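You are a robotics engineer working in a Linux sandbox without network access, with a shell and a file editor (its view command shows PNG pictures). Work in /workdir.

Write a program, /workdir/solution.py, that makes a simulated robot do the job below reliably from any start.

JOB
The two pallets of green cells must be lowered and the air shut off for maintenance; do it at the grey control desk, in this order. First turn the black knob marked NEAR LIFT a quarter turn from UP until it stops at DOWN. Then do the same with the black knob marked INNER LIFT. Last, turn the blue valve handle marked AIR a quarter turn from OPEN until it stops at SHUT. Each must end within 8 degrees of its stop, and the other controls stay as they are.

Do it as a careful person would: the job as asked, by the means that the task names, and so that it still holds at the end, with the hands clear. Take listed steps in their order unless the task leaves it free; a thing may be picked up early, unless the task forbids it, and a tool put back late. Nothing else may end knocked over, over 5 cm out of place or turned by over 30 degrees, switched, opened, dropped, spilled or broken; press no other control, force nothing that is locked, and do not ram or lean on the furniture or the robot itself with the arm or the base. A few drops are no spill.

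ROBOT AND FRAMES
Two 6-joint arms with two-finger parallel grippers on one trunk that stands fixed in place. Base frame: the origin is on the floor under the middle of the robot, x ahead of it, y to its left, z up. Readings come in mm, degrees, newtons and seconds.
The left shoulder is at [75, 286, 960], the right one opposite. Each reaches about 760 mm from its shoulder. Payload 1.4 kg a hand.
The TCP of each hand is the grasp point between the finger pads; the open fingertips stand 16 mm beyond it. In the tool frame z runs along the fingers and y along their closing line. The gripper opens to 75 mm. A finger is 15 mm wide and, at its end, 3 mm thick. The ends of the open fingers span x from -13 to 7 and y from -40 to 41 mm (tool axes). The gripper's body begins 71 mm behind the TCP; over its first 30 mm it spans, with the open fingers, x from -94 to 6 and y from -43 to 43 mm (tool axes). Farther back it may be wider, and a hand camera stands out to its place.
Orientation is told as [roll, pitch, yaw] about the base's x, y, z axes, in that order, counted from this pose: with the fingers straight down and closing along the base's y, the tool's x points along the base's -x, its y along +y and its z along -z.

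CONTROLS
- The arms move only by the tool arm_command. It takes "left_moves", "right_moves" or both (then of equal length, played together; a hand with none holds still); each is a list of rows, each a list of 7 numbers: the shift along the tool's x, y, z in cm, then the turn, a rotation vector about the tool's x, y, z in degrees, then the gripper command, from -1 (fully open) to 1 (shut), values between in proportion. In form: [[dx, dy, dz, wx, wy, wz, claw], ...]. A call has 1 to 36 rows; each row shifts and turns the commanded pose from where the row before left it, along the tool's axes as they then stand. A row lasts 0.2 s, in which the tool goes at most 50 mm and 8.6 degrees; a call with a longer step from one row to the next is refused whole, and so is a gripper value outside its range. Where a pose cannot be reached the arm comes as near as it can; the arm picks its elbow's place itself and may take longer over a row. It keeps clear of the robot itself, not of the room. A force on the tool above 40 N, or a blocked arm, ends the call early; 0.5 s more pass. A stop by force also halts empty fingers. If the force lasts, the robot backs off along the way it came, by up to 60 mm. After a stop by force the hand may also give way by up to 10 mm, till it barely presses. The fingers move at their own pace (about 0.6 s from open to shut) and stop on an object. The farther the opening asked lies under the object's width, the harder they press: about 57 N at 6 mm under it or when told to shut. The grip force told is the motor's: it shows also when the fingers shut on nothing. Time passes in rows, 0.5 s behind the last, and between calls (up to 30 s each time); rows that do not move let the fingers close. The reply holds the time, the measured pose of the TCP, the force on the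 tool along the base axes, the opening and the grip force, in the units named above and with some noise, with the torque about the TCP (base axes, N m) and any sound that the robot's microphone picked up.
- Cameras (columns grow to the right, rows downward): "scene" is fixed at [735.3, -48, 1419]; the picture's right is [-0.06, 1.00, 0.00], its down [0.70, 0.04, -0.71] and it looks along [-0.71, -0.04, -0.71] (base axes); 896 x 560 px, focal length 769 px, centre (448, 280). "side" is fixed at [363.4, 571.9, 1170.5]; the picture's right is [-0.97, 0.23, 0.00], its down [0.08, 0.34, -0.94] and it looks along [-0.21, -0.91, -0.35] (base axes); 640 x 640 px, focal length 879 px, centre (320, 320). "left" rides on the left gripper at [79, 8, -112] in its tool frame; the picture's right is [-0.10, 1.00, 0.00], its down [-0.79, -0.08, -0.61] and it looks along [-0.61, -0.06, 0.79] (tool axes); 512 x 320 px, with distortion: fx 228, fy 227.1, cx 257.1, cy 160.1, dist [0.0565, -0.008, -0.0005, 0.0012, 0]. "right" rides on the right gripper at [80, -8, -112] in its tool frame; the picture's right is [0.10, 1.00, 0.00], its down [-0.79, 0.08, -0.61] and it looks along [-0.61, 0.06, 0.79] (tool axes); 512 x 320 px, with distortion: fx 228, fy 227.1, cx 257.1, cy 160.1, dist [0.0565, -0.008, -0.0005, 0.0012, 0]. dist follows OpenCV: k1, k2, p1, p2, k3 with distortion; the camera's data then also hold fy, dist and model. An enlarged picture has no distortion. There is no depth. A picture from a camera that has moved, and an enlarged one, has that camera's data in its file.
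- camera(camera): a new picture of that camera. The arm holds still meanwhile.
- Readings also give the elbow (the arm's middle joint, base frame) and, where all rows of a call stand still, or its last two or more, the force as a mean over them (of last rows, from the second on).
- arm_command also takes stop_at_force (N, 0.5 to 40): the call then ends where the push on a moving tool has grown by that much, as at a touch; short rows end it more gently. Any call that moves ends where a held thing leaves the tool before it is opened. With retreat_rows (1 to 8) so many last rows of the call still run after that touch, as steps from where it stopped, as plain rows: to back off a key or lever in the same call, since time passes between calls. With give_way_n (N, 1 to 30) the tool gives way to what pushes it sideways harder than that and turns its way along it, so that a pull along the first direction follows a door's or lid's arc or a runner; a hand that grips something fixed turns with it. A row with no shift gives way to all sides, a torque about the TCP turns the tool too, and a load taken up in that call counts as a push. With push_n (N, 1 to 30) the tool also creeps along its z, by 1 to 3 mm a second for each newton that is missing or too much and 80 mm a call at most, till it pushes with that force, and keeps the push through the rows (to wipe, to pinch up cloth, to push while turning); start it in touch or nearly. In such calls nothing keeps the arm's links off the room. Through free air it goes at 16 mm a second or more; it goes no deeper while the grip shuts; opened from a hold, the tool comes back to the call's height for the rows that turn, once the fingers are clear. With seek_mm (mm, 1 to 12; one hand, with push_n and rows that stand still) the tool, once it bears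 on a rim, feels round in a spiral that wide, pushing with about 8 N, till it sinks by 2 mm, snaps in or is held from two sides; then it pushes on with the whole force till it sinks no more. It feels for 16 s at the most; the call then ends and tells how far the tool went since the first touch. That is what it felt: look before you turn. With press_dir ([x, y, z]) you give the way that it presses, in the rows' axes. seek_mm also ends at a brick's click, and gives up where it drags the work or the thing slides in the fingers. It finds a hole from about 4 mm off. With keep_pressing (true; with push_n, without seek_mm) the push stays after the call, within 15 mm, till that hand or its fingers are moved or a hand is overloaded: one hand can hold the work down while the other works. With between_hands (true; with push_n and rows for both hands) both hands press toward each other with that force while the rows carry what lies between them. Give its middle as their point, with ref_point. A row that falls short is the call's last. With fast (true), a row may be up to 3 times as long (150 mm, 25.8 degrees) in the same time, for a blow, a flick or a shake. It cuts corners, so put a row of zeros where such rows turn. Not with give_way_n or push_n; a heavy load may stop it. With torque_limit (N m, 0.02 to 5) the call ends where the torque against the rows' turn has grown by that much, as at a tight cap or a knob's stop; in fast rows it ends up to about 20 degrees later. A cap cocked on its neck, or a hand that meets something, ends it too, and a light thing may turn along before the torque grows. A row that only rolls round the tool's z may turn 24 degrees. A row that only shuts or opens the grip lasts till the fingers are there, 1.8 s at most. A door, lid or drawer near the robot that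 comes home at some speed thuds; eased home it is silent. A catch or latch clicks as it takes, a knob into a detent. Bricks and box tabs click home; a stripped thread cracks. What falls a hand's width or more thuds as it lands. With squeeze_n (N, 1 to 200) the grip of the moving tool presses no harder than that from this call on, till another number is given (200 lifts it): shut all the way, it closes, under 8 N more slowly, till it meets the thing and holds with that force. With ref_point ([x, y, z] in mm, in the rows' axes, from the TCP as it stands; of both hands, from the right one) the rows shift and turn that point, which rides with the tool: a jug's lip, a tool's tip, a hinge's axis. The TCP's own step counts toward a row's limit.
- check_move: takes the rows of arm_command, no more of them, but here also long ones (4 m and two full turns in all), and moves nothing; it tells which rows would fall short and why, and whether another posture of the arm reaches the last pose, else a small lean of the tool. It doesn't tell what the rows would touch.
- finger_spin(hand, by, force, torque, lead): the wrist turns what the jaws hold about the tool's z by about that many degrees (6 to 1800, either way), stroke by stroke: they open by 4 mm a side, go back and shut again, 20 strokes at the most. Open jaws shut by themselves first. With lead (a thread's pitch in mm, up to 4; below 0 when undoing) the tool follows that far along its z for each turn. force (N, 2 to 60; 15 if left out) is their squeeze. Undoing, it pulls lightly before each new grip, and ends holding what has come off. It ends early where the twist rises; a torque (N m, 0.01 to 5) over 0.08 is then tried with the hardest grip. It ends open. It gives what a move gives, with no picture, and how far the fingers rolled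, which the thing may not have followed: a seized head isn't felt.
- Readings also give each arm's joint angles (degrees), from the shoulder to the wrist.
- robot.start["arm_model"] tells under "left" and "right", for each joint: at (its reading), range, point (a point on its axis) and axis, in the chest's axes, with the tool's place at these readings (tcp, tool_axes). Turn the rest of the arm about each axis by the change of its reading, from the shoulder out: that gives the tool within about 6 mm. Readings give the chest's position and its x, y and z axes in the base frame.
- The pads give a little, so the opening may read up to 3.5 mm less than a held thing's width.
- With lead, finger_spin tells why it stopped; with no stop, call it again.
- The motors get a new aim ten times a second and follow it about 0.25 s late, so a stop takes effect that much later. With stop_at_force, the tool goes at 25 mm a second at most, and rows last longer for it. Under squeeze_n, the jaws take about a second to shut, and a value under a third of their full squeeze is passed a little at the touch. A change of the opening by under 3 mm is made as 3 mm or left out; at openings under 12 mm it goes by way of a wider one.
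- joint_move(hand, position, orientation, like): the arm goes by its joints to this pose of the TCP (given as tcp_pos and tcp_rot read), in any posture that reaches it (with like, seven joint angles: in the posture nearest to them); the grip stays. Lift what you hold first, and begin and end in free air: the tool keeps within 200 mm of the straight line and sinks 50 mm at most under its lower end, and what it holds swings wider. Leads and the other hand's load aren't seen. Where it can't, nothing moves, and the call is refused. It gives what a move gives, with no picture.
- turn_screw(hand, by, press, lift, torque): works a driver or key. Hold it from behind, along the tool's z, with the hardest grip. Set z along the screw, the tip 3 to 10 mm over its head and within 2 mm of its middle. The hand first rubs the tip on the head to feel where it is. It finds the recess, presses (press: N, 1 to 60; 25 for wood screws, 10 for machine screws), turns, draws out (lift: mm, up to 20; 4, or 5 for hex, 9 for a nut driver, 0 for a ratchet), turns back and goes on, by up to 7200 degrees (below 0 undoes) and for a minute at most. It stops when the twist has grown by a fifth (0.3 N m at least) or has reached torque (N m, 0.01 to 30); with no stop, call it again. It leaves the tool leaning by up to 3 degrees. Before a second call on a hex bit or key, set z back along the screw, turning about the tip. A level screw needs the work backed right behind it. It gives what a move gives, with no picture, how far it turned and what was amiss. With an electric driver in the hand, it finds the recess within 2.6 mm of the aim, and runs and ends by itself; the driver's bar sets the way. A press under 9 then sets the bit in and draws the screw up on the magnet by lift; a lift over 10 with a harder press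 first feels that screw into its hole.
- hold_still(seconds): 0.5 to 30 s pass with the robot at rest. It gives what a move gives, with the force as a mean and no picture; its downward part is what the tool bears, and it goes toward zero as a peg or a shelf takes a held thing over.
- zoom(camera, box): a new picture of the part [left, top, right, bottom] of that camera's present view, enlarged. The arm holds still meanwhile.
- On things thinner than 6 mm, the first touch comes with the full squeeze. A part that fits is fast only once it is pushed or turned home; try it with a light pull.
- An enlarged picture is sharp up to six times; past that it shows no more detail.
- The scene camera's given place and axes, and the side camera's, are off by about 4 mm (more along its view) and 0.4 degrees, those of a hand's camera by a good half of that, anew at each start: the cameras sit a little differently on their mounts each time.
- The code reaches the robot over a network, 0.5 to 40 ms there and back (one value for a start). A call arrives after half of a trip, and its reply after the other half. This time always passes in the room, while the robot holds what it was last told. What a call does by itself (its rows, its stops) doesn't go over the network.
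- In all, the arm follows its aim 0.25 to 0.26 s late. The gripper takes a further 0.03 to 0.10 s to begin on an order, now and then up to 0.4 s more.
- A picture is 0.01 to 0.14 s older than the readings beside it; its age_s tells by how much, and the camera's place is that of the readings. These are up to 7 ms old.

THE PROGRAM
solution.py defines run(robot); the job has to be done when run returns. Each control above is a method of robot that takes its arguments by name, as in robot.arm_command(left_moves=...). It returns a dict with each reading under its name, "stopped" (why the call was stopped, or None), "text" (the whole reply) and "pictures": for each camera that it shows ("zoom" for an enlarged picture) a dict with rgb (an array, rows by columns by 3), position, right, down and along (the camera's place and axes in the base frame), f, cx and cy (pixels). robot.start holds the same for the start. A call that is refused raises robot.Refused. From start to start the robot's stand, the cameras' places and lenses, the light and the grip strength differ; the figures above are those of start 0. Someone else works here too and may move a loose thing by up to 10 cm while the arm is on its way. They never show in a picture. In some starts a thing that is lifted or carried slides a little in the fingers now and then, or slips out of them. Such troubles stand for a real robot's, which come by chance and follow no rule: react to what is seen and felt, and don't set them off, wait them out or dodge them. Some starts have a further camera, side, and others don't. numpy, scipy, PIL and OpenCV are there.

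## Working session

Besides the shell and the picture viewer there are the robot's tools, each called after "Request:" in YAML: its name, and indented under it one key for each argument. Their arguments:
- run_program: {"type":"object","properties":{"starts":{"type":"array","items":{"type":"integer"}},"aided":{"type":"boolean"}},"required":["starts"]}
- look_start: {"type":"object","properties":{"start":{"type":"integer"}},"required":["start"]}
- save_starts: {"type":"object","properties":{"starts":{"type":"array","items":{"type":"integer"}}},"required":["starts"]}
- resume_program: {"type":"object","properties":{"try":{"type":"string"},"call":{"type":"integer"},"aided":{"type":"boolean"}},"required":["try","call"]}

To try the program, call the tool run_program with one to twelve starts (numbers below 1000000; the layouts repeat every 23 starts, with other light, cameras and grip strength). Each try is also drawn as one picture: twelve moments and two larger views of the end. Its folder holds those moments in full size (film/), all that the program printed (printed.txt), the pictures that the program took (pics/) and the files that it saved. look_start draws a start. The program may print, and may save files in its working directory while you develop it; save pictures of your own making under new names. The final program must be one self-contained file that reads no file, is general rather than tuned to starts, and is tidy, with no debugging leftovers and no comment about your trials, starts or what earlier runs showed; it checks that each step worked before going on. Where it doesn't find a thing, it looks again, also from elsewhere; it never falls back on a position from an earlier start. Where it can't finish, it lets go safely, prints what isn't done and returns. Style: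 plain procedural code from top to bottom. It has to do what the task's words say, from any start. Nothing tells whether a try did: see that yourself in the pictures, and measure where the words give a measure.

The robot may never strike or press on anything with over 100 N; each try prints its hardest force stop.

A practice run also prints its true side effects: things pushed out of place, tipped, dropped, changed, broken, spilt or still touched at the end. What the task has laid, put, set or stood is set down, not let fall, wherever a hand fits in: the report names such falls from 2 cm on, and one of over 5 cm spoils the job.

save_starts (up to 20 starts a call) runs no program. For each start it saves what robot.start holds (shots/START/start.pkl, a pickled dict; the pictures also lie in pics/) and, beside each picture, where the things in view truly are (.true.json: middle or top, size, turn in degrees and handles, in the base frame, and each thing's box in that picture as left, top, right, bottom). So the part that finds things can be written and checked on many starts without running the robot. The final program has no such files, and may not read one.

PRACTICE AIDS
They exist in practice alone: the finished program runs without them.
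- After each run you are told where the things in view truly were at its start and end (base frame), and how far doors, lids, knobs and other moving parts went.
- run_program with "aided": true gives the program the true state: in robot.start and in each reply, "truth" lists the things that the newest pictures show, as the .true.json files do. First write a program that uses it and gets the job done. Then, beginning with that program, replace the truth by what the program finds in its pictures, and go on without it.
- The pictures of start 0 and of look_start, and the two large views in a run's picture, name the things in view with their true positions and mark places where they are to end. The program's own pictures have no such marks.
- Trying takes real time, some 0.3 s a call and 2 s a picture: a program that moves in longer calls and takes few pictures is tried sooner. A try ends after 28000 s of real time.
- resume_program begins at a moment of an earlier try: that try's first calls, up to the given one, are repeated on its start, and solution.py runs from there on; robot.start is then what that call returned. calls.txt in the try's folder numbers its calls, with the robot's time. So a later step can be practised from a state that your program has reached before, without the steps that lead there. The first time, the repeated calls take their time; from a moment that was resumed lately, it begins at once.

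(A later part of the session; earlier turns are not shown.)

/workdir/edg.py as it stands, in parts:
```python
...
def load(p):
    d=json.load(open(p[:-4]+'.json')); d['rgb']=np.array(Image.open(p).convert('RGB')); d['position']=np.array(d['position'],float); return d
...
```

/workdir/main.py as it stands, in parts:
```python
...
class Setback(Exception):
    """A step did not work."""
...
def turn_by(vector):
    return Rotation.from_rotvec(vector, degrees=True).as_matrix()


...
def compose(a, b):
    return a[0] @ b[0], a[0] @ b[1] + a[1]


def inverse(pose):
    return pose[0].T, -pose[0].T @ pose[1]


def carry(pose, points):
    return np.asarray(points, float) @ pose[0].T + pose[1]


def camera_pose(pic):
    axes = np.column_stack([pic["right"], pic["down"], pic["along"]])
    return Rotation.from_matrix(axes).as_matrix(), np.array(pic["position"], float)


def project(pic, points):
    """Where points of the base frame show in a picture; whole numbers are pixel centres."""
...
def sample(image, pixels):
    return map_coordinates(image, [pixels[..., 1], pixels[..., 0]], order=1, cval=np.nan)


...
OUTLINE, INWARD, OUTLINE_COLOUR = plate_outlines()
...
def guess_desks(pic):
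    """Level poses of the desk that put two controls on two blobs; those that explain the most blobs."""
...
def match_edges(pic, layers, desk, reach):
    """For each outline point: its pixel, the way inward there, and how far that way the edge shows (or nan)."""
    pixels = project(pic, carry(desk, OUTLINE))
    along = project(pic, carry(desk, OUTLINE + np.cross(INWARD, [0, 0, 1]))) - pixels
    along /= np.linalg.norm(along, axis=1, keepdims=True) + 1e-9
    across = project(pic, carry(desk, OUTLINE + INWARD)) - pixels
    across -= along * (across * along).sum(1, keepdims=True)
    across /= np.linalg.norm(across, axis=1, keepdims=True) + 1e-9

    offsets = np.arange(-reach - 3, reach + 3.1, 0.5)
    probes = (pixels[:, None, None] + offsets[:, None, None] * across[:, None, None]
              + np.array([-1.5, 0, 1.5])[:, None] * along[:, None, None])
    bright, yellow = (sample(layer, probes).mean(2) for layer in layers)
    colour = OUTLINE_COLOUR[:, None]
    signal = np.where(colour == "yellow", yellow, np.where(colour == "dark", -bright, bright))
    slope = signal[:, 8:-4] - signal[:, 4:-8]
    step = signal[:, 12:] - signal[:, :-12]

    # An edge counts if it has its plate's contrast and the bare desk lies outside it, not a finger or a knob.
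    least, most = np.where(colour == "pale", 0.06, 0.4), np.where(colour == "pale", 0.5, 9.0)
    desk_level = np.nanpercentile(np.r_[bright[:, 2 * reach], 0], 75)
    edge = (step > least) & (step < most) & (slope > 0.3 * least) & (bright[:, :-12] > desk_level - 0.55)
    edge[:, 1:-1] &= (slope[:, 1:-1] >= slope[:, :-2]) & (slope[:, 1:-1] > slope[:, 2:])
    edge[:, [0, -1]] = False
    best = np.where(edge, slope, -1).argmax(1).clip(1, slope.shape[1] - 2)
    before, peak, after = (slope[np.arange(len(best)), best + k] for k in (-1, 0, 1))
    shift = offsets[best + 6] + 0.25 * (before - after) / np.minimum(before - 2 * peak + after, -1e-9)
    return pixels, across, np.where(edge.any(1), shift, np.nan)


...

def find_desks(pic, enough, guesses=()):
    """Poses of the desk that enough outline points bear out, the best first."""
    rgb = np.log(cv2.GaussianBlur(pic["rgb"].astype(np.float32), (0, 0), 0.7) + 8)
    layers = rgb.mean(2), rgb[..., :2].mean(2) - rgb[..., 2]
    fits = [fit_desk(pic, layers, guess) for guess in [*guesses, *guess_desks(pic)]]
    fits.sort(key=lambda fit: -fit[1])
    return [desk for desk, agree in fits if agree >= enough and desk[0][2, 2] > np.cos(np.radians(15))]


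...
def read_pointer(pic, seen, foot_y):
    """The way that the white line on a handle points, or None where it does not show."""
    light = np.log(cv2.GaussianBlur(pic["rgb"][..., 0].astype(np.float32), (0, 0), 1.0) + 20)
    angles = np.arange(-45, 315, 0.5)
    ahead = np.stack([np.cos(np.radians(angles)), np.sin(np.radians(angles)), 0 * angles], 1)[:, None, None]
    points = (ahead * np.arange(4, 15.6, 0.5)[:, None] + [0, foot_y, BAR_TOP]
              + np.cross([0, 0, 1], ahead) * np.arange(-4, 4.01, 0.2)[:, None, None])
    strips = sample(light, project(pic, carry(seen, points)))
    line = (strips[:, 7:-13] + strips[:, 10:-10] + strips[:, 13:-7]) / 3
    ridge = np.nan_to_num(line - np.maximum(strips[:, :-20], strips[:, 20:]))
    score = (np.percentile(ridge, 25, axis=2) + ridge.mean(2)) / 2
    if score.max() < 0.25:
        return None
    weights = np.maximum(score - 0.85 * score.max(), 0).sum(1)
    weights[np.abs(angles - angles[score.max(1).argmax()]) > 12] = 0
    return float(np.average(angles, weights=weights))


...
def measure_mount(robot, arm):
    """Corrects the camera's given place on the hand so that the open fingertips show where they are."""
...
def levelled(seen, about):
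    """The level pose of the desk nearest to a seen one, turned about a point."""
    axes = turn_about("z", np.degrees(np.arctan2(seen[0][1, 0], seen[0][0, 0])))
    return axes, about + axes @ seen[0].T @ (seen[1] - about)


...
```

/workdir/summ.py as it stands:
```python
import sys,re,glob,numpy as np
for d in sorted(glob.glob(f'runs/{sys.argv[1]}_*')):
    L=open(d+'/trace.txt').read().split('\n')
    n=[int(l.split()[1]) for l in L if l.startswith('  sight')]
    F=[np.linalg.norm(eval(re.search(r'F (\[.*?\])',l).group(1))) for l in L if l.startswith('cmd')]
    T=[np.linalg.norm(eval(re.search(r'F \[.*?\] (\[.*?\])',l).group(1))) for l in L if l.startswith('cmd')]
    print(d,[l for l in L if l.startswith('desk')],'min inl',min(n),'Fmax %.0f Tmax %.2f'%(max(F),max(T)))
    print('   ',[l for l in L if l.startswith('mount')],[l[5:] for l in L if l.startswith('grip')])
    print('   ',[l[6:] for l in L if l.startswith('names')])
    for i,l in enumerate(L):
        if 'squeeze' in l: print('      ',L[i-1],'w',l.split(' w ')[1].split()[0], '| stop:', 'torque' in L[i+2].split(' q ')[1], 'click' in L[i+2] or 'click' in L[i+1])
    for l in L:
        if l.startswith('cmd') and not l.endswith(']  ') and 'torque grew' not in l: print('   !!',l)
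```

```bash
cd /workdir && cat > var.py <<'E'
import glob,pickle,sys,numpy as np,cv2,main as M
from main import *
from edg import load
def layers(pic,mode):
    rgb = np.log(cv2.GaussianBlur(pic["rgb"].astype(np.float32), (0, 0), 0.7) + 8)
    return (rgb.mean(2) if mode=='mean' else rgb.min(2)), rgb[..., :2].mean(2) - rgb[..., 2]
def match(pic, layers, desk, reach, least_pale=0.06, most_pale=0.5):
    pixels = project(pic, carry(desk, OUTLINE))
    along = project(pic, carry(desk, OUTLINE + np.cross(INWARD, [0, 0, 1]))) - pixels
    along /= np.linalg.norm(along, axis=1, keepdims=True) + 1e-9
    across = project(pic, carry(desk, OUTLINE + INWARD)) - pixels
    across -= along * (across * along).sum(1, keepdims=True)
    across /= np.linalg.norm(across, axis=1, keepdims=True) + 1e-9
    offsets = np.arange(-reach - 3, reach + 3.1, 0.5)
    probes = (pixels[:, None, None] + offsets[:, None, None] * across[:, None, None]
              + np.array([-1.5, 0, 1.5])[:, None] * along[:, None, None])
    bright, yellow = (sample(layer, probes).mean(2) for layer in layers)
    colour = OUTLINE_COLOUR[:, None]
    signal = np.where(colour == "yellow", yellow, np.where(colour == "dark", -bright, bright))
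    slope = signal[:, 8:-4] - signal[:, 4:-8]
    step = signal[:, 12:] - signal[:, :-12]
    least, most = np.where(colour == "pale", least_pale, 0.4), np.where(colour == "pale", most_pale, 9.0)
    desk_level = np.nanpercentile(np.r_[bright[:, 2 * reach], 0], 75)
    edge = (step > least) & (step < most) & (slope > 0.3 * least) & (bright[:, :-12] > desk_level - 0.55)
    before, peak, after = slope[:, :-2], slope[:, 1:-1], slope[:, 2:]
    edge = edge[:, 1:-1] & (peak >= before) & (peak > after)
    shifts = offsets[7:-7] + 0.25 * (before - after) / np.minimum(before - 2 * peak + after, -1e-9)
    return pixels, across, np.where(edge, shifts, np.inf), np.where(edge,peak,-1), step[:,1:-1]
def fit(pic, layers, desk, pick, reaches=(12, 8, 5, 3, 2, 2), **k):
    for reach in reaches:
        pixels, across, shifts, peak, _ = match(pic, layers, desk, reach, **k)
        if pick=='strong': shifts=np.where(peak==peak.max(1,keepdims=True),shifts,np.inf)
        found = np.isfinite(shifts).any(1)
        if found.sum() < 30: return desk, 0
        points, pixels, across, shifts = carry(desk, OUTLINE[found]), pixels[found], across[found], shifts[found]
        middle = points.mean(0)
        nudges = [*np.eye(3), *(np.cross(axis, points - middle) * np.radians(1) for axis in np.eye(3))]
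        effect = np.stack([((project(pic, points + nudge / 10) - pixels) * across).sum(1) * 10 for nudge in nudges], 1)
        change=np.zeros(6)
        for width in np.geomspace(reach, max(reach / 6, 0.4), 8):
            left=shifts-(effect@change)[:,None]
            if pick=='soft':
                w=1/(1+(left/width)**2)**2
                ws=w.sum(1); shift=(w*np.where(np.isfinite(shifts),shifts,0)).sum(1)/ws; wt=w.max(1)
            else:
                shift=shifts[np.arange(len(shifts)),np.abs(left).argmin(1)]
                wt=1/(1+((shift-effect@change)/width)**2)**2
            weighted = effect.T*wt
            change = np.linalg.solve(weighted @ effect + 0.05 * np.eye(6), weighted @ shift)
        turn = turn_by(change[3:])
        desk = compose((turn, middle + change[:3] - turn @ middle), desk)
    return desk, int((np.abs(shifts-(effect@change)[:,None]).min(1) < 0.8).sum())
def tcp_err(pic,a,b):
    c=camera_pose(pic); p=carry(c,[0,20,145])
    return np.linalg.norm(carry(inverse(a),p)-carry(inverse(b),p))
def truth(f):
    p=load(f); n=int(f.split('start')[1].split('/')[0]); off=0 if n%23 in (0,3,6,9,12) else 50 if n%23 in (1,4,7,10,13,15,17,19,21) else 100
    L=layers(p,'min'); G=guess_desks(p)[:4]+[(np.eye(3),np.array([365,45.+off,800]))]
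    fits=[fit(p,L,g,pk) for g in G for pk in ('near','strong')]
    rng=np.random.default_rng(0)
    for k in range(6):
        d=max(fits,key=lambda f:f[1])[0]
        fits.append(fit(p,L,(turn_by(rng.normal(0,1,3))@d[0],d[1]+rng.normal(0,3,3)),'near',(5,3,2,2)))
    return f,max(fits,key=lambda f:f[1])
if __name__=='__main__':
    from multiprocessing import Pool
    F=[f for f in sorted(glob.glob('runs/01[0234]_*/pics/*_left.png')+glob.glob('runs/01[0234]_*/pics/*_right.png')) if '/000_' not in f and '013_start1' not in f]
    print(len(F))
    with Pool(2) as P: T=dict(P.map(truth,F))
    pickle.dump(T,open('truth.pkl','wb'))
    print(np.percentile([n for d,n in T.values()],[0,1,5,25,50,100]))
E
time OMP_NUM_THREADS=1 python3 var.py
```

```text
480
[170.  187.6 202.9 252.  312.5 467. ]
real	2m50.983s
user	5m15.674s
sys	0m8.831s
```

```bash
cd /workdir && cat > ev.py <<'E'
from var import *
T=pickle.load(open('truth.pkl','rb'))
V={'old':('mean','strong',{}),'min-strong':('min','strong',{}),'min-near':('min','near',{}),'min-soft':('min','soft',{}),'min-strong.35':('min','strong',dict(most_pale=.35)),'min-near.04':('min','near',dict(least_pale=.04))}
def one(f):
    p=load(f); t,n=T[f]; rng=np.random.default_rng(hash(f)%1000); out={}
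    level=np.nanmedian(sample(p['rgb'].mean(2),project(p,carry(t,OUTLINE[OUTLINE_COLOUR=='pale']-3*INWARD[OUTLINE_COLOUR=='pale']))))
    for cond in ('plain','over'):
        q=dict(p)
        if cond=='over': q['rgb']=np.clip(p['rgb']*(245/level),0,255).astype(np.uint8)
        G=guess_desks(q)[:2]
        c=camera_pose(p)[1]; R=turn_by(rng.normal(0,.7,3)); near=(R@t[0],c+R@(t[1]-c)+rng.normal(0,2,3))
        for name,(m,pk,k) in V.items():
            L=layers(q,m)
            for gn,gs in (('expected',[near]),('blob',G)):
                fits=[fit(q,L,g,pk,**k) for g in gs]
                d,nn=max(fits,key=lambda f:f[1]) if fits else (t,0)
                out[cond,name,gn]=(tcp_err(p,d,t) if nn else 99,nn)
    return out,level
if __name__=='__main__':
    from multiprocessing import Pool
    F=[f for i,f in enumerate(T) if i%3==0 or 'start2/' in f]
    with Pool(2) as P: R=P.map(one,F)
    print(len(F),'levels',np.percentile([l for _,l in R],[0,5,50,95,100]))
    for k in R[0][0]:
        e=np.array([r[k] for r,_ in R])
        print(k,'>1.5mm %d  >4mm %d  accepted-bad %d  rejected %d  med n %d'%((e[:,0]>1.5).sum(),(e[:,0]>4).sum(),((e[:,0]>4)&(e[:,1]>=100)).sum(),(e[:,1]<100).sum(),np.median(e[:,1])))
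E
time OMP_NUM_THREADS=1 python3 ev.py
```

```text
212 levels [ 45.3  72.7 173.3 224.3 234. ]
('plain', 'old', 'expected') >1.5mm 7  >4mm 6  accepted-bad 6  rejected 0  med n 297
('plain', 'old', 'blob') >1.5mm 12  >4mm 11  accepted-bad 6  rejected 5  med n 296
('plain', 'min-strong', 'expected') >1.5mm 1  >4mm 1  accepted-bad 1  rejected 0  med n 306
('plain', 'min-strong', 'blob') >1.5mm 8  >4mm 8  accepted-bad 3  rejected 5  med n 305
('plain', 'min-near', 'expected') >1.5mm 2  >4mm 2  accepted-bad 2  rejected 0  med n 305
('plain', 'min-near', 'blob') >1.5mm 10  >4mm 10  accepted-bad 6  rejected 4  med n 304
('plain', 'min-soft', 'expected') >1.5mm 0  >4mm 0  accepted-bad 0  rejected 0  med n 307
('plain', 'min-soft', 'blob') >1.5mm 8  >4mm 8  accepted-bad 3  rejected 5  med n 304
('plain', 'min-strong.35', 'expected') >1.5mm 1  >4mm 1  accepted-bad 1  rejected 0  med n 306
('plain', 'min-strong.35', 'blob') >1.5mm 7  >4mm 7  accepted-bad 3  rejected 4  med n 305
('plain', 'min-near.04', 'expected') >1.5mm 4  >4mm 2  accepted-bad 2  rejected 0  med n 308
('plain', 'min-near.04', 'blob') >1.5mm 12  >4mm 9  accepted-bad 5  rejected 4  med n 307
('over', 'old', 'expected') >1.5mm 158  >4mm 105  accepted-bad 63  rejected 42  med n 140
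('over', 'old', 'blob') >1.5mm 177  >4mm 118  accepted-bad 72  rejected 47  med n 136
('over', 'min-strong', 'expected') >1.5mm 118  >4mm 61  accepted-bad 28  rejected 34  med n 175
('over', 'min-strong', 'blob') >1.5mm 120  >4mm 67  accepted-bad 29  rejected 38  med n 175
('over', 'min-near', 'expected') >1.5mm 112  >4mm 53  accepted-bad 21  rejected 32  med n 178
('over', 'min-near', 'blob') >1.5mm 124  >4mm 61  accepted-bad 23  rejected 39  med n 179
('over', 'min-soft', 'expected') >1.5mm 114  >4mm 56  accepted-bad 24  rejected 32  med n 178
('over', 'min-soft', 'blob') >1.5mm 117  >4mm 59  accepted-bad 21  rejected 39  med n 179
('over', 'min-strong.35', 'expected') >1.5mm 118  >4mm 56  accepted-bad 25  rejected 32  med n 173
('over', 'min-strong.35', 'blob') >1.5mm 119  >4mm 64  accepted-bad 26  rejected 38  med n 176
('over', 'min-near.04', 'expected') >1.5mm 117  >4mm 47  accepted-bad 16  rejected 32  med n 189
('over', 'min-near.04', 'blob') >1.5mm 122  >4mm 55  accepted-bad 17  rejected 38  med n 189
real	3m21.879s
user	6m14.067s
sys	0m0.600s
```

```bash
cd /workdir && python3 - <<'E'
s=open('ev.py').read()
s=s.replace("level=np.nanmedian(sample(p['rgb'].mean(2),project(p,carry(t,OUTLINE[OUTLINE_COLOUR=='pale']-3*INWARD[OUTLINE_COLOUR=='pale']))))","level=np.nanpercentile(sample(p['rgb'].mean(2),project(p,carry(t,OUTLINE[OUTLINE_COLOUR=='pale']-4*INWARD[OUTLINE_COLOUR=='pale']))),85)")
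s=s.replace("(245/level)","(247/level)")
s=s.replace("V={'old':('mean','strong',{}),'min-strong':('min','strong',{}),'min-near':('min','near',{}),'min-soft':('min','soft',{}),'min-strong.35':('min','strong',dict(most_pale=.35)),'min-near.04':('min','near',dict(least_pale=.04))}",
"V={'old':('mean','strong',{}),'min-strong':('min','strong',{}),'min-soft':('min','soft',{}),'min-soft.04':('min','soft',dict(least_pale=.04)),'min-soft.04/.35':('min','soft',dict(least_pale=.04,most_pale=.35))}")
s=s.replace("for gn,gs in (('expected',[near]),('blob',G)):\n                fits=[fit(q,L,g,pk,**k) for g in gs]","FF=[fit(q,L,g,pk,**k) for g in [near]+G]; F4=fit(q,L,near,pk,(4,3,2,2),**k)\n            for gn,fits in (('both',FF),('both+narrow',FF+[F4])):")
s=s.replace("[0,5,50,95,100]))","[0,5,50,95,100]),np.sort([l for _,l in R])[-12:])")
open('ev.py','w').write(s)
E
time OMP_NUM_THREADS=1 python3 ev.py
```

```text
212 levels [123.5 150.  189.2 244.1 252.3] [243.8 244.6 244.7 245.2 246.1 246.2 246.7 249.1 250.2 250.5 251.8 252.3]
('plain', 'old', 'both') >1.5mm 4  >4mm 3  accepted-bad 3  rejected 0  med n 297
('plain', 'old', 'both+narrow') >1.5mm 5  >4mm 3  accepted-bad 3  rejected 0  med n 297
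('plain', 'min-strong', 'both') >1.5mm 0  >4mm 0  accepted-bad 0  rejected 0  med n 306
('plain', 'min-strong', 'both+narrow') >1.5mm 0  >4mm 0  accepted-bad 0  rejected 0  med n 306
('plain', 'min-soft', 'both') >1.5mm 0  >4mm 0  accepted-bad 0  rejected 0  med n 307
('plain', 'min-soft', 'both+narrow') >1.5mm 0  >4mm 0  accepted-bad 0  rejected 0  med n 307
('plain', 'min-soft.04', 'both') >1.5mm 2  >4mm 0  accepted-bad 0  rejected 0  med n 308
('plain', 'min-soft.04', 'both+narrow') >1.5mm 2  >4mm 0  accepted-bad 0  rejected 0  med n 308
('plain', 'min-soft.04/.35', 'both') >1.5mm 2  >4mm 0  accepted-bad 0  rejected 0  med n 308
('plain', 'min-soft.04/.35', 'both+narrow') >1.5mm 2  >4mm 0  accepted-bad 0  rejected 0  med n 308
('over', 'old', 'both') >1.5mm 44  >4mm 14  accepted-bad 13  rejected 1  med n 206
('over', 'old', 'both+narrow') >1.5mm 47  >4mm 14  accepted-bad 14  rejected 1  med n 209
('over', 'min-strong', 'both') >1.5mm 25  >4mm 3  accepted-bad 3  rejected 0  med n 245
('over', 'min-strong', 'both+narrow') >1.5mm 26  >4mm 4  accepted-bad 4  rejected 0  med n 246
('over', 'min-soft', 'both') >1.5mm 23  >4mm 0  accepted-bad 0  rejected 0  med n 249
('over', 'min-soft', 'both+narrow') >1.5mm 24  >4mm 1  accepted-bad 1  rejected 0  med n 250
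('over', 'min-soft.04', 'both') >1.5mm 24  >4mm 0  accepted-bad 0  rejected 0  med n 250
('over', 'min-soft.04', 'both+narrow') >1.5mm 26  >4mm 1  accepted-bad 1  rejected 0  med n 251
('over', 'min-soft.04/.35', 'both') >1.5mm 26  >4mm 0  accepted-bad 0  rejected 0  med n 250
('over', 'min-soft.04/.35', 'both+narrow') >1.5mm 28  >4mm 1  accepted-bad 1  rejected 0  med n 251
real	3m27.476s
user	6m27.929s
sys	0m0.610s
```

```bash
cd /workdir && python3 - <<'E'
s=open('main.py').read()
s=s.replace('''    """For each outline point: its pixel, the way inward there, and how far that way the edge shows (or nan)."""''',
'''    """For each outline point: its pixel, the way inward there, and how far that way edges show (else inf)."""''')
a=s.index("    edge[:, 1:-1] &= (slope[:, 1:-1] >= slope[:, :-2])"); b=s.index("def find_desks(")
s=s[:a]+'''    before, peak, after = slope[:, :-2], slope[:, 1:-1], slope[:, 2:]
    shifts = offsets[7:-7] + 0.25 * (before - after) / np.minimum(before - 2 * peak + after, -1e-9)
    return pixels, across, np.where(edge[:, 1:-1] & (peak >= before) & (peak > after), shifts, np.inf)


def fit_desk(pic, layers, desk):
    """Draws a guessed pose of the desk onto the picture's edges; gives it and how many outline points agree."""
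    for reach in (12, 8, 5, 3, 2, 2):
        pixels, across, shifts = match_edges(pic, layers, desk, reach)
        found = np.isfinite(shifts).any(1)
        if found.sum() < 30:
            return desk, 0
        points, pixels, across, shifts = carry(desk, OUTLINE[found]), pixels[found], across[found], shifts[found]
        middle = points.mean(0)
        nudges = [*np.eye(3), *(np.cross(axis, points - middle) * np.radians(1) for axis in np.eye(3))]
        effect = np.stack([((project(pic, points + nudge / 10) - pixels) * across).sum(1) * 10 for nudge in nudges], 1)
        left_over = shifts
        for width in np.geomspace(reach, max(reach / 6, 0.4), 8):
            weights = 1 / (1 + (left_over / width) ** 2) ** 2
            shift = np.average(np.nan_to_num(shifts, posinf=0), axis=1, weights=weights)
            weighted = effect.T * weights.max(1)
            change = np.linalg.solve(weighted @ effect + 0.05 * np.eye(6), weighted @ shift)
            left_over = shifts - (effect @ change)[:, None]
        turn = turn_by(change[3:])
        desk = compose((turn, middle + change[:3] - turn @ middle), desk)
    return desk, int((np.abs(left_over).min(1) < 0.8).sum())


'''+s[b:]
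s=s.replace('''    layers = rgb.mean(2), rgb[..., :2].mean(2) - rgb[..., 2]
''','''    layers = rgb.min(2), rgb[..., :2].mean(2) - rgb[..., 2]     # the dimmest channel is the last to burn out
''')
s=s.replace('''    score = (np.percentile(ridge, 25, axis=2) + ridge.mean(2)) / 2
    if score.max() < 0.25:
        return None
''','''    throughout = np.percentile(ridge, 25, axis=2)
    if throughout.max() < 0.25:
        return None
    score = throughout + ridge.mean(2)
''')
s=s.replace('''"""The way that the white line on a handle points, or None where it does not show."""''','''"""The way that the white line on a handle points, or None where it is hidden."""''')
open('main.py','w').write(s)
E
cat > ev2.py <<'E'
import glob,pickle,re,numpy as np,main as M,cv2
from edg import load
from var import tcp_err
T=pickle.load(open('truth.pkl','rb'))
_pc=np.percentile
def scene(d):
    n=int(d.split('/')[1]); off=0 if n%23 in (0,3,6,9,12) else 50 if n%23 in (1,4,7,10,13,15,17,19,21) else 100
    out=[]
    for c in ('scene','side'):
        p=load(f'{d}/pics/000_{c}.png'); D=M.find_desks(p,220)
        if D:
            k=M.levelled(D[0],M.carry(D[0],M.OUTLINE.mean(0))); out.append(np.linalg.norm(k[1]-[365,45+off,800]))
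        else: out.append(np.nan)
    return n,*out
def ptr(f):
    p=load(f); t,n=T[f]; k=int(f.split('/')[-1][:3]); out=[]
    D=M.find_desks(p,100,[t]); e=tcp_err(p,D[0],t) if D else 99
    while True:
        k+=1; g=glob.glob(f[:f.rindex('/')]+'/%03d_zoom.png'%k)
        if not g: break
        z=load(g[0])
        for fy in (0,-115,-230):
            if np.abs(M.project(z,M.carry(D[0],[0,fy,26]))-[256,160]).max()<40:
                rec=[]
                def pc(a,q,axis=None):
                    r=_pc(a,q,axis=axis); rec.append(r.max()); return r
                np.percentile=pc; a=M.read_pointer(z,D[0],fy); np.percentile=_pc
                out.append((round(rec[0],2),a,fy,g[0]))
    return e,out
if __name__=='__main__':
    from multiprocessing import Pool
    with Pool(2) as P:
        F=[f for f in T if glob.glob(f[:f.rindex('/')]+'/%03d_zoom.png'%(int(f.split('/')[-1][:3])+1))]
        R=P.map(ptr,F); print('fit err max',max(e for e,_ in R))
        O=sorted((o for _,os in R for o in os),key=lambda o:o[0]); print(len(O))
        for o in O[:12]: print(o)
        print('off',sorted([(round(min(abs(o[1]-90),abs(o[1]-180)),1),o[3]) for o in O if o[1] is not None])[-8:])
        S=np.array(P.map(scene,glob.glob('shots/*')))
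        print('scene found',np.isfinite(S[:,1]).sum(),'max err',np.nanmax(S[:,1]),'side found',np.isfinite(S[:,2]).sum(),np.nanmax(S[:,2]),'neither',S[np.isnan(S[:,1])&np.isnan(S[:,2]),0])
E
time OMP_NUM_THREADS=1 python3 ev2.py
```

```text
fit err max 0.041424773964811853
174
(np.float32(0.02), None, -230, 'runs/013_start2/pics/121_zoom.png')
(np.float32(0.47), 179.76027699372108, 0, 'runs/014_start78/pics/098_zoom.png')
(np.float32(0.48), 178.76078530758417, 0, 'runs/013_start2/pics/118_zoom.png')
(np.float32(0.51), 179.43754623884408, 0, 'runs/012_start2/pics/099_zoom.png')
(np.float32(0.52), 179.56751729538803, 0, 'runs/010_start11/pics/085_zoom.png')
(np.float32(0.52), 179.7325387582926, 0, 'runs/013_start2/pics/122_zoom.png')
(np.float32(0.55), 179.429024859144, 0, 'runs/014_start196/pics/098_zoom.png')
(np.float32(0.56), 179.60102450559828, 0, 'runs/010_start3/pics/099_zoom.png')
(np.float32(0.57), 179.310662359216, 0, 'runs/010_start4/pics/094_zoom.png')
(np.float32(0.57), 179.31814238130227, 0, 'runs/013_start0/pics/159_zoom.png')
(np.float32(0.58), 179.40419704611494, 0, 'runs/012_start0/pics/100_zoom.png')
(np.float32(0.59), 179.5607745358106, 0, 'runs/012_start19/pics/092_zoom.png')
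off [(0.9, 'runs/013_start0/pics/104_zoom.png'), (0.9, 'runs/013_start2/pics/065_zoom.png'), (1.0, 'runs/014_start144/pics/079_zoom.png'), (1.1, 'runs/013_start4/pics/126_zoom.png'), (1.2, 'runs/013_start2/pics/118_zoom.png'), (38.1, 'runs/013_start0/pics/085_zoom.png'), (39.1, 'runs/013_start0/pics/037_zoom.png'), (39.3, 'runs/013_start0/pics/124_zoom.png')]
scene found 100 max err 17.689958516975803 side found 97 13.566678983070586 neither []
real	1m51.498s
user	3m25.858s
sys	0m2.483s
```

```bash
cd /workdir && cp main.py solution.py && sed -n 1,48p solution.py && sed -n 385,700p solution.py; awk 'length>120' solution.py; python3 - <<'E'
import ast,re
src=open('/workdir/solution.py').read(); t=ast.parse(src)
names=[n.name for n in t.body if isinstance(n,(ast.FunctionDef,ast.ClassDef))]+[x.id for n in t.body if isinstance(n,ast.Assign) for tg in n.targets for x in ast.walk(tg) if isinstance(x,ast.Name)]
print('unused:',[n for n in names if len(re.findall(r'\b'+n+r'\b',src))<2])
E
```

```text
"""Lowers both lifts and shuts off the air at the grey control desk.

The desk is found by fitting a drawing of its face to the pictures. The same fit, in a hand's
camera, tells where that hand truly is, so every grip is aimed by sight. The plates' names are
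read, each handle is turned until its stop is felt, and its white line is then measured.
A pose is a pair (axes, place); lengths are in mm and angles in degrees.
"""
import itertools

import cv2
import numpy as np
from scipy.ndimage import map_coordinates
from scipy.optimize import least_squares
from scipy.spatial.transform import Rotation

# The desk's face, measured from the foot of the valve: x away from the operator, y to the left, z up.
PLATES = [  # near x, far x, right y, left y, colour
    (-55, 30, -42.5, 42.5, "pale"),
    (-55, 30, -157.5, -72.5, "pale"),
    (-55, 30, -272.5, -187.5, "pale"),
    (-55, 30, -407.5, -322.5, "pale"),
    (64.5, 124.5, -320, -260, "pale"),
    (40, 125, -42.5, 42.5, "yellow"),
    (54.5, 134.5, -430, -350, "yellow"),
    (70, 120, -240, -70, "dark"),
]
CONTROLS = [("blue", (0, 0, 12)), ("black", (0, -115, 12)), ("black", (0, -230, 12)), ("black", (0, -365, 12)),
            ("red", (95, 0, 12)), ("blue", (95, -290, 8)), ("red", (95, -390, 42))]
FRONT_ROW = [place[1] for _, place in CONTROLS if place[0] == 0]
NAMES = ["AIR", "INNER LIFT", "NEAR LIFT", "BELT"]
BAR_TOP = 26.0

# Name, the way its white line points at first and at the stop (from the desk's x), and the stop's mark.
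JOB = [("NEAR LIFT", 180, 90, "DOWN"), ("INNER LIFT", 180, 90, "DOWN"), ("AIR", 90, 180, "SHUT")]
AT_STOP, ALLOWED = 4.0, 8.0                    # how near its stop a handle is brought, and has to end

DOWNWARD = np.diag([-1.0, 1.0, -1.0])          # the tool's axes with the fingers straight down
WRIST = np.array([-44.0, 0.0, -200.0])         # middle of the wrist in the tool frame
FINGERTIP = np.array([6.5, 1.3, 14.0])         # the corner that the camera sees, y from the pad's face
RAISED = np.array([0.0, -20, 0, 85, 75, 90, 0])
FULL_OPENING, WORK_OPENING = 75.0, 40.0
GRIP_HEIGHT, HOVER_HEIGHT = 14.0, 55.0         # of the fingertips over the desk's face
VIEWPOINTS = [(-110, 180, 10, 100, 80), (-110, 155, 10, 100, 90), (-40, 170, 10, 120, 70)]  # as grip_pose takes them


class Setback(Exception):
    """A step did not work."""

    """Moves through free air by the joints."""
    postures = [arm["joints"], *postures]
    path = postures[:1]
    for start, end in zip(postures, postures[1:]):
        path += list(np.linspace(start, end, int(np.abs(end - start).max() / 3.5) + 2)[1:])
    move(robot, arm, [pose_of_joints(robot, arm["hand"], joints) for joints in path], 45, 8)
    if np.abs(arm["joints"] - postures[-1]).max() > 15:
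        raise Setback(f"the {arm['hand']} arm did not get where it was sent")


def park(robot, arm):
    """Raises the hand higher than the post beside the desk, and only then brings it before its shoulder."""
    if np.abs(arm["joints"] - RAISED).max() > 6:
        swing(robot, arm, np.r_[arm["joints"][0], RAISED[1:6], arm["joints"][6]], RAISED)
    arm["at_desk"] = False


def make_way(robot, arm):
    """Parks an arm, unless it already stands swung out to its own side."""
    if arm["joints"][0] > -20:
        park(robot, arm)


def fly_to(robot, arm, desk, pose):
    """Brings the hand to a pose in the free air over the desk."""
    joints, spare = joints_for_pose(robot, arm["hand"], as_read(arm, desk, pose))
    if spare == -np.inf:
        raise Setback(f"a place over the desk is out of the {arm['hand']} arm's reach")
    if not arm["at_desk"]:
        park(robot, arm)
    arm["at_desk"] = True
    swing(robot, arm, joints)


def let_go(robot, arm):
    """Opens the fingers and lifts them straight off the handle."""
    set_opening(robot, arm, WORK_OPENING)
    if arm["width"] < WORK_OPENING - 8:
        set_opening(robot, arm, WORK_OPENING)
    axes, place = arm["pose"]
    play(robot, arm, [(axes, place), (axes, place + [0, 0, HOVER_HEIGHT - GRIP_HEIGHT + 5])], 12)


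# ---------------------------------------------------------------- looking with a hand's camera

def hand_picture(robot, arm, box=None):
    if box is None:
        pic = robot.camera(camera=arm["hand"])["pictures"][arm["hand"]]
    else:
        pic = robot.zoom(camera=arm["hand"], box=box)["pictures"]["zoom"]
    arm["pose"] = compose(camera_pose(pic), inverse(arm["mount"]))
    return {**pic, "position": pic["position"] + arm["pose"][0] @ arm["mount_error"]}


def close_up(robot, arm, pic, points):
    """An enlarged picture of the part of pic that holds these points."""
    pixels, size = project(pic, points), np.array(pic["rgb"].shape[1::-1])
    half = size * np.clip(((np.ptp(pixels, axis=0) + 30) / size).max(), 3 / 16, 1) / 2
    middle = np.clip((pixels.min(0) + pixels.max(0)) / 2, half, size - half)
    return hand_picture(robot, arm, [int(edge) for edge in (*(middle - half), *(middle + half))])


def sight_desk(robot, arm, desk):
    """Finds the desk with the hand's camera and so renews the arm's bias. Gives the picture and the desk as seen."""
    for _ in range(2):
        pic = hand_picture(robot, arm)
        read_axes, read_place = arm["pose"]
        expected = compose(arm["pose"], inverse(over_desk(arm, desk)))
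        for seen in find_desks(pic, 100, [expected]):
            axes, place = compose(desk, compose(inverse(seen), arm["pose"]))
            wrist_shift = place - read_place + (axes - read_axes) @ WRIST
            if np.linalg.norm(wrist_shift) < 60 and np.linalg.norm(turn_between(read_axes, axes)) < 20:
                arm["bias"] = axes @ read_axes.T, wrist_shift
                return pic, seen
    raise Setback(f"the {arm['hand']} camera does not show the desk clearly")


def measure_mount(robot, arm):
    """Corrects the camera's given place on the hand so that the open fingertips show where they are."""
    pic, views = hand_picture(robot, arm), []
    for side in (-1, 1):
        corner = (FINGERTIP + [0, arm["width"] / 2, 0]) * [1, side, 1]
        zoom = close_up(robot, arm, pic, carry(arm["pose"], [corner]))
        tip = carry(arm["pose"], corner)
        views.append((zoom, tip, find_fingertip(zoom, tip)))
    if any(pixel is None for _, _, pixel in views):
        return False

    def miss(shift):
        return np.concatenate([project(zoom, tip - shift) - pixel for zoom, tip, pixel in views])

    fit = least_squares(miss, np.zeros(3))
    if np.abs(fit.fun).max() > 4 or np.linalg.norm(fit.x) > 18:
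        return False
    arm["mount_error"] = arm["mount_error"] + fit.x @ arm["pose"][0]
    return True


def calibrate_camera(robot, arm, desk, foot_y, lean):
    """Holds the open fingers before bare parts of the desk's face until their tips have been measured."""
    back = HOVER_HEIGHT * np.tan(np.radians(30 + lean)) - 10
    arm["opening"] = FULL_OPENING
    fly_to(robot, arm, desk, grip_pose(foot_y, 180, lean, HOVER_HEIGHT + 20, back))
    for further in (0, 20, -15):
        sight_desk(robot, arm, desk)
        pose = grip_pose(foot_y, 180, lean, HOVER_HEIGHT, back + further)
        move(robot, arm, [arm["pose"], as_read(arm, desk, pose)])
        if measure_mount(robot, arm):
            arm["calibrated"] = True
            return
    raise Setback(f"the {arm['hand']} camera does not show the fingertips clearly")


def look_at_name(robot, arm, view, foot_y):
    corners = [(x, foot_y + y, 0) for x in (-55, -36) for y in (-42, 42)]
    return read_name(close_up(robot, arm, view[0], carry(view[1], corners)), view[1], foot_y)


def look_at_pointer(robot, arm, view, foot_y):
    corners = [(x, foot_y + y, BAR_TOP) for x in (-20, 20) for y in (-20, 20)]
    return read_pointer(close_up(robot, arm, view[0], carry(view[1], corners)), view[1], foot_y)


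def view_front_row(robot, arm, desk, viewpoint):
    """A picture of the front row from one of the viewpoints and the desk as seen in it, or None."""
    try:
        fly_to(robot, arm, desk, grip_pose(*viewpoint))
        return sight_desk(robot, arm, desk)
    except Setback as setback:
        print(f"Looking from elsewhere: {setback}.")
        return None


# ---------------------------------------------------------------- the job

def levelled(seen, about):
    """The level pose of the desk nearest to a seen one, turned about a point."""
    axes = turn_about("z", np.degrees(np.arctan2(seen[0][1, 0], seen[0][0, 0])))
    return axes, about + axes @ seen[0].T @ (seen[1] - about)


def locate_desk(robot, arm):
    """The desk's pose in the base frame: from a fixed camera, or else from a hand's camera in several places."""
    for camera in ("scene", "side"):
        if camera in robot.start["pictures"]:
            for seen in find_desks(robot.camera(camera=camera)["pictures"][camera], 220):
                return levelled(seen, carry(seen, OUTLINE.mean(0)))
    park(robot, arm)
    for heading in (40, 15, 60, -10):
        swing(robot, arm, np.array([heading, 10, 0, 85, 80, 90, heading], float))
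        for seen in find_desks(hand_picture(robot, arm), 220):
            return levelled(seen, carry(arm["pose"], WRIST))
    raise Setback("the control desk was not found")


def read_plates(robot, arm, desk):
    """Where along the front row each control of the job is, by the names on the plates."""
    for viewpoint in VIEWPOINTS:
        view = view_front_row(robot, arm, desk, viewpoint)
        if view is None:
            continue
        names = [look_at_name(robot, arm, view, foot_y) for foot_y in FRONT_ROW]
        if all(names.count(name) == 1 for name, *_ in JOB):
            return dict(zip(names, FRONT_ROW))
    raise Setback("the names on the plates could not be read")


def choose_grip(robot, arms, desk, foot_y):
    """The arm and the lean that make the quarter turn with room in every joint; the left arm if it can."""
    options = []
    for hand, leans in (("left", (10, 15, 20, 25)), ("right", (0, -5, -10, -15))):
        for lean in leans:
            poses = [grip_pose(foot_y, pointer, lean, height)
                     for pointer in (185, 135, 85) for height in (GRIP_HEIGHT, HOVER_HEIGHT)]
            spare = min(joints_for_pose(robot, hand, as_read(arms[hand], desk, pose))[1] for pose in poses)
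            if spare >= 12:
                return arms[hand], lean
            options.append((spare, hand, lean))
    spare, hand, lean = max(options)
    if spare < 0:
        raise Setback("neither arm can make the turn")
    return arms[hand], lean


def steer_to(robot, arm, desk, pose, close, fair):
    """Leads the hand to a pose by sight until it is close; it has to end at least fairly near."""
    for _ in range(4):
        move(robot, arm, [arm["pose"], as_read(arm, desk, pose)], 8, stop_at_force=20)
        sight_desk(robot, arm, desk)
        axes, place = over_desk(arm, desk)
        miss = max(np.abs(place - pose[1]).max(), np.linalg.norm(turn_between(axes, pose[0])))
        if miss <= close:
            return
    if miss > fair:
        raise Setback("the hand does not settle on the handle")


def turn_handle(robot, arm, desk, foot_y, lean, pointer, stop):
    """From hovering over the handle: grips its bar and turns it about its own axis until the stop is felt."""
    height = arm["grip_height"]
    steer_to(robot, arm, desk, grip_pose(foot_y, pointer, lean, BAR_TOP + 12), 5, 8)
    steer_to(robot, arm, desk, grip_pose(foot_y, pointer, lean, height + 8), 4, 7)
    steer_to(robot, arm, desk, grip_pose(foot_y, pointer, lean, height), 2.5, 5)
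    set_opening(robot, arm, 0, squeeze_n=35)
    if arm["width"] > 14:
        set_opening(robot, arm, 0)
    if not 4 < arm["width"] <= 14:
        arm["grip_height"] += 3 if arm["width"] > 14 else -3    # wide: on the handle's round foot; shut: over its top
        raise Setback(f"the fingers do not hold the bar (opening {arm['width']:.0f} mm)")

    def arc(start, end):
        angles = np.linspace(start, end, int(abs(end - start) / 4) + 2)
        return [as_read(arm, desk, grip_pose(foot_y, angle, lean, height)) for angle in angles]

    way = np.sign(stop - pointer)
    nearly = stop - way * min(6, abs(stop - pointer))
    move(robot, arm, arc(pointer, nearly), torque_limit=0.8)
    play(robot, arm, arc(nearly, stop + way * 7), step_degrees=0.7, torque_limit=0.25)


def set_control(robot, arms, desk, name, foot_y, pointer, stop):
    """Turns one control until its line is seen at the stop, trying anew after a setback."""
    arm, lean = choose_grip(robot, arms, desk, foot_y)
    for other in arms.values():
        if other is not arm:
            make_way(robot, other)
    strokes = setbacks = 0
    while setbacks < 4:
        try:
            if not arm["calibrated"]:
                calibrate_camera(robot, arm, desk, foot_y, lean)
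            arm["opening"] = WORK_OPENING
            fly_to(robot, arm, desk, grip_pose(foot_y, pointer, lean, HOVER_HEIGHT + 5 * setbacks, 12 * setbacks))
            seen = look_at_pointer(robot, arm, sight_desk(robot, arm, desk), foot_y)
            if seen is None or not 80 < seen < 190:
                raise Setback("its white line does not show")
            pointer = seen
            if abs(pointer - stop) <= AT_STOP:
                return
            if strokes == 3:
                break
            try:
                turn_handle(robot, arm, desk, foot_y, lean, pointer, stop)
            finally:
                let_go(robot, arm)
            pointer, strokes = stop, strokes + 1
        except Setback as setback:
            print(f"{name}: {setback}.")
            setbacks += 1
    raise Setback(f"{name} could not be brought to its stop")


def check_controls(robot, arm, desk, feet):
    """A last look at the job's controls; gives the names of those that are not seen at their stops."""
    unconfirmed = [name for name, *_ in JOB]
    for viewpoint in VIEWPOINTS:
        view = view_front_row(robot, arm, desk, viewpoint)
        if view is None:
            continue
        for name, _, stop, mark in JOB:
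            pointer = look_at_pointer(robot, arm, view, feet[name]) if name in unconfirmed else None
            if pointer is not None and abs(pointer - stop) < ALLOWED:
                print(f"{name} is at {mark}, {abs(pointer - stop):.1f} degrees from its stop.")
                unconfirmed.remove(name)
        if not unconfirmed:
            break
    return unconfirmed


def run(robot):
    arms = {hand: new_arm(robot, hand) for hand in ("left", "right")}
    undone = [name for name, *_ in JOB]
    try:
        for arm in arms.values():
            make_way(robot, arm)
        desk = locate_desk(robot, arms["left"])
        feet = read_plates(robot, arms["left"], desk)
        for name, start, stop, _ in JOB:
            set_control(robot, arms, desk, name, feet[name], start, stop)
            undone.remove(name)
        make_way(robot, arms["right"])
        undone = check_controls(robot, arms["left"], desk, feet)
    except (Setback, robot.Refused) as trouble:
        print(f"Stopping: {trouble}.")
    for arm in arms.values():
        try:
            make_way(robot, arm)
        except (Setback, robot.Refused) as trouble:
            print(f"Could not park: {trouble}.")
    print("Not done: " + ", ".join(undone) + "." if undone else "Both lifts are down and the air is shut off.")
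unused: ['run']
```

```bash
cd /workdir && python3 - <<'E'
s=open('main.py').read()
s=s.replace("RAISED = np.array([0.0, -20, 0, 85, 75, 90, 0])\n","RAISED = np.array([0, -20, 0, 85, 75, 90, 0])  # joint angles of a parked arm\n")
s=s.replace('''        if measure_mount(robot, arm):
            arm["calibrated"] = True
            return
    raise Setback(f"the {arm['hand']} camera does not show the fingertips clearly")
''','''        if measure_mount(robot, arm):
            break
    else:
        print(f"The {arm['hand']} camera does not show the fingertips clearly; going by its given place.")
    arm["calibrated"] = True
''')
open('main.py','w').write(s)
import random
random.seed(7)
for b in range(3):
    print([random.randrange(100,43000)*23+(r%23) for r in range(b*12,b*12+12)])
E
cp main.py solution.py; python3 -c "import solution"; python3 summ.py 014 | grep -v "^    \['0" | grep -v "sight" | cut -c1-200; md5sum solution.py
```

```text
[490406, 229679, 597427, 983460, 75076, 111486, 810043, 144171, 553503, 880748, 89733, 767176]
[325922, 58824, 131850, 655952, 632631, 107611, 365074, 139031, 832919, 642204, 91401, 854611]
[188900, 338792, 952847, 948041, 881066, 95548, 872190, 884910, 600217, 77037, 335535, 72508]
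runs/014_start144 ['desk 299 [365.4  36.8 802.6] [0.  0.  0.2]'] min inl 191 Fmax 10 Tmax 0.41
    ['mount True right [ 1.4  2.8 -1.9]', 'mount True left [-1.6 -0.8  2.1]'] ['-230 right -5', '-115 left 10', '0 left 10']
runs/014_start196 ['desk 495 [367.5  41.9 799.3] [0.  0.  0.5]'] min inl 128 Fmax 11 Tmax 0.45
    ['mount True right [-1.2 -1.4  5.1]', 'mount True left [0.4 0.6 2. ]'] ['-230 right -5', '-115 left 10', '0 left 10']
runs/014_start24 ['desk 349 [380.4  88.2 803.3] [0.  0.  0.2]'] min inl 191 Fmax 9 Tmax 0.55
    ['mount True right [0.1 0.2 5.3]', 'mount True left [ 0.3 -1.1  0.2]'] ['-230 right -15', '-115 left 10', '0 left 10']
runs/014_start78 ['desk 366 [362.1  49.5 799.5] [0.  0.  0.3]'] min inl 189 Fmax 12 Tmax 0.56
    ['mount True right [1.  0.6 1.4]', 'mount True left [ 0.8 -2.8  1.7]'] ['-230 right -10', '-115 left 10', '0 left 10']
79f02fe51cc6ccfa8ce4d606b8dff379  solution.py
```

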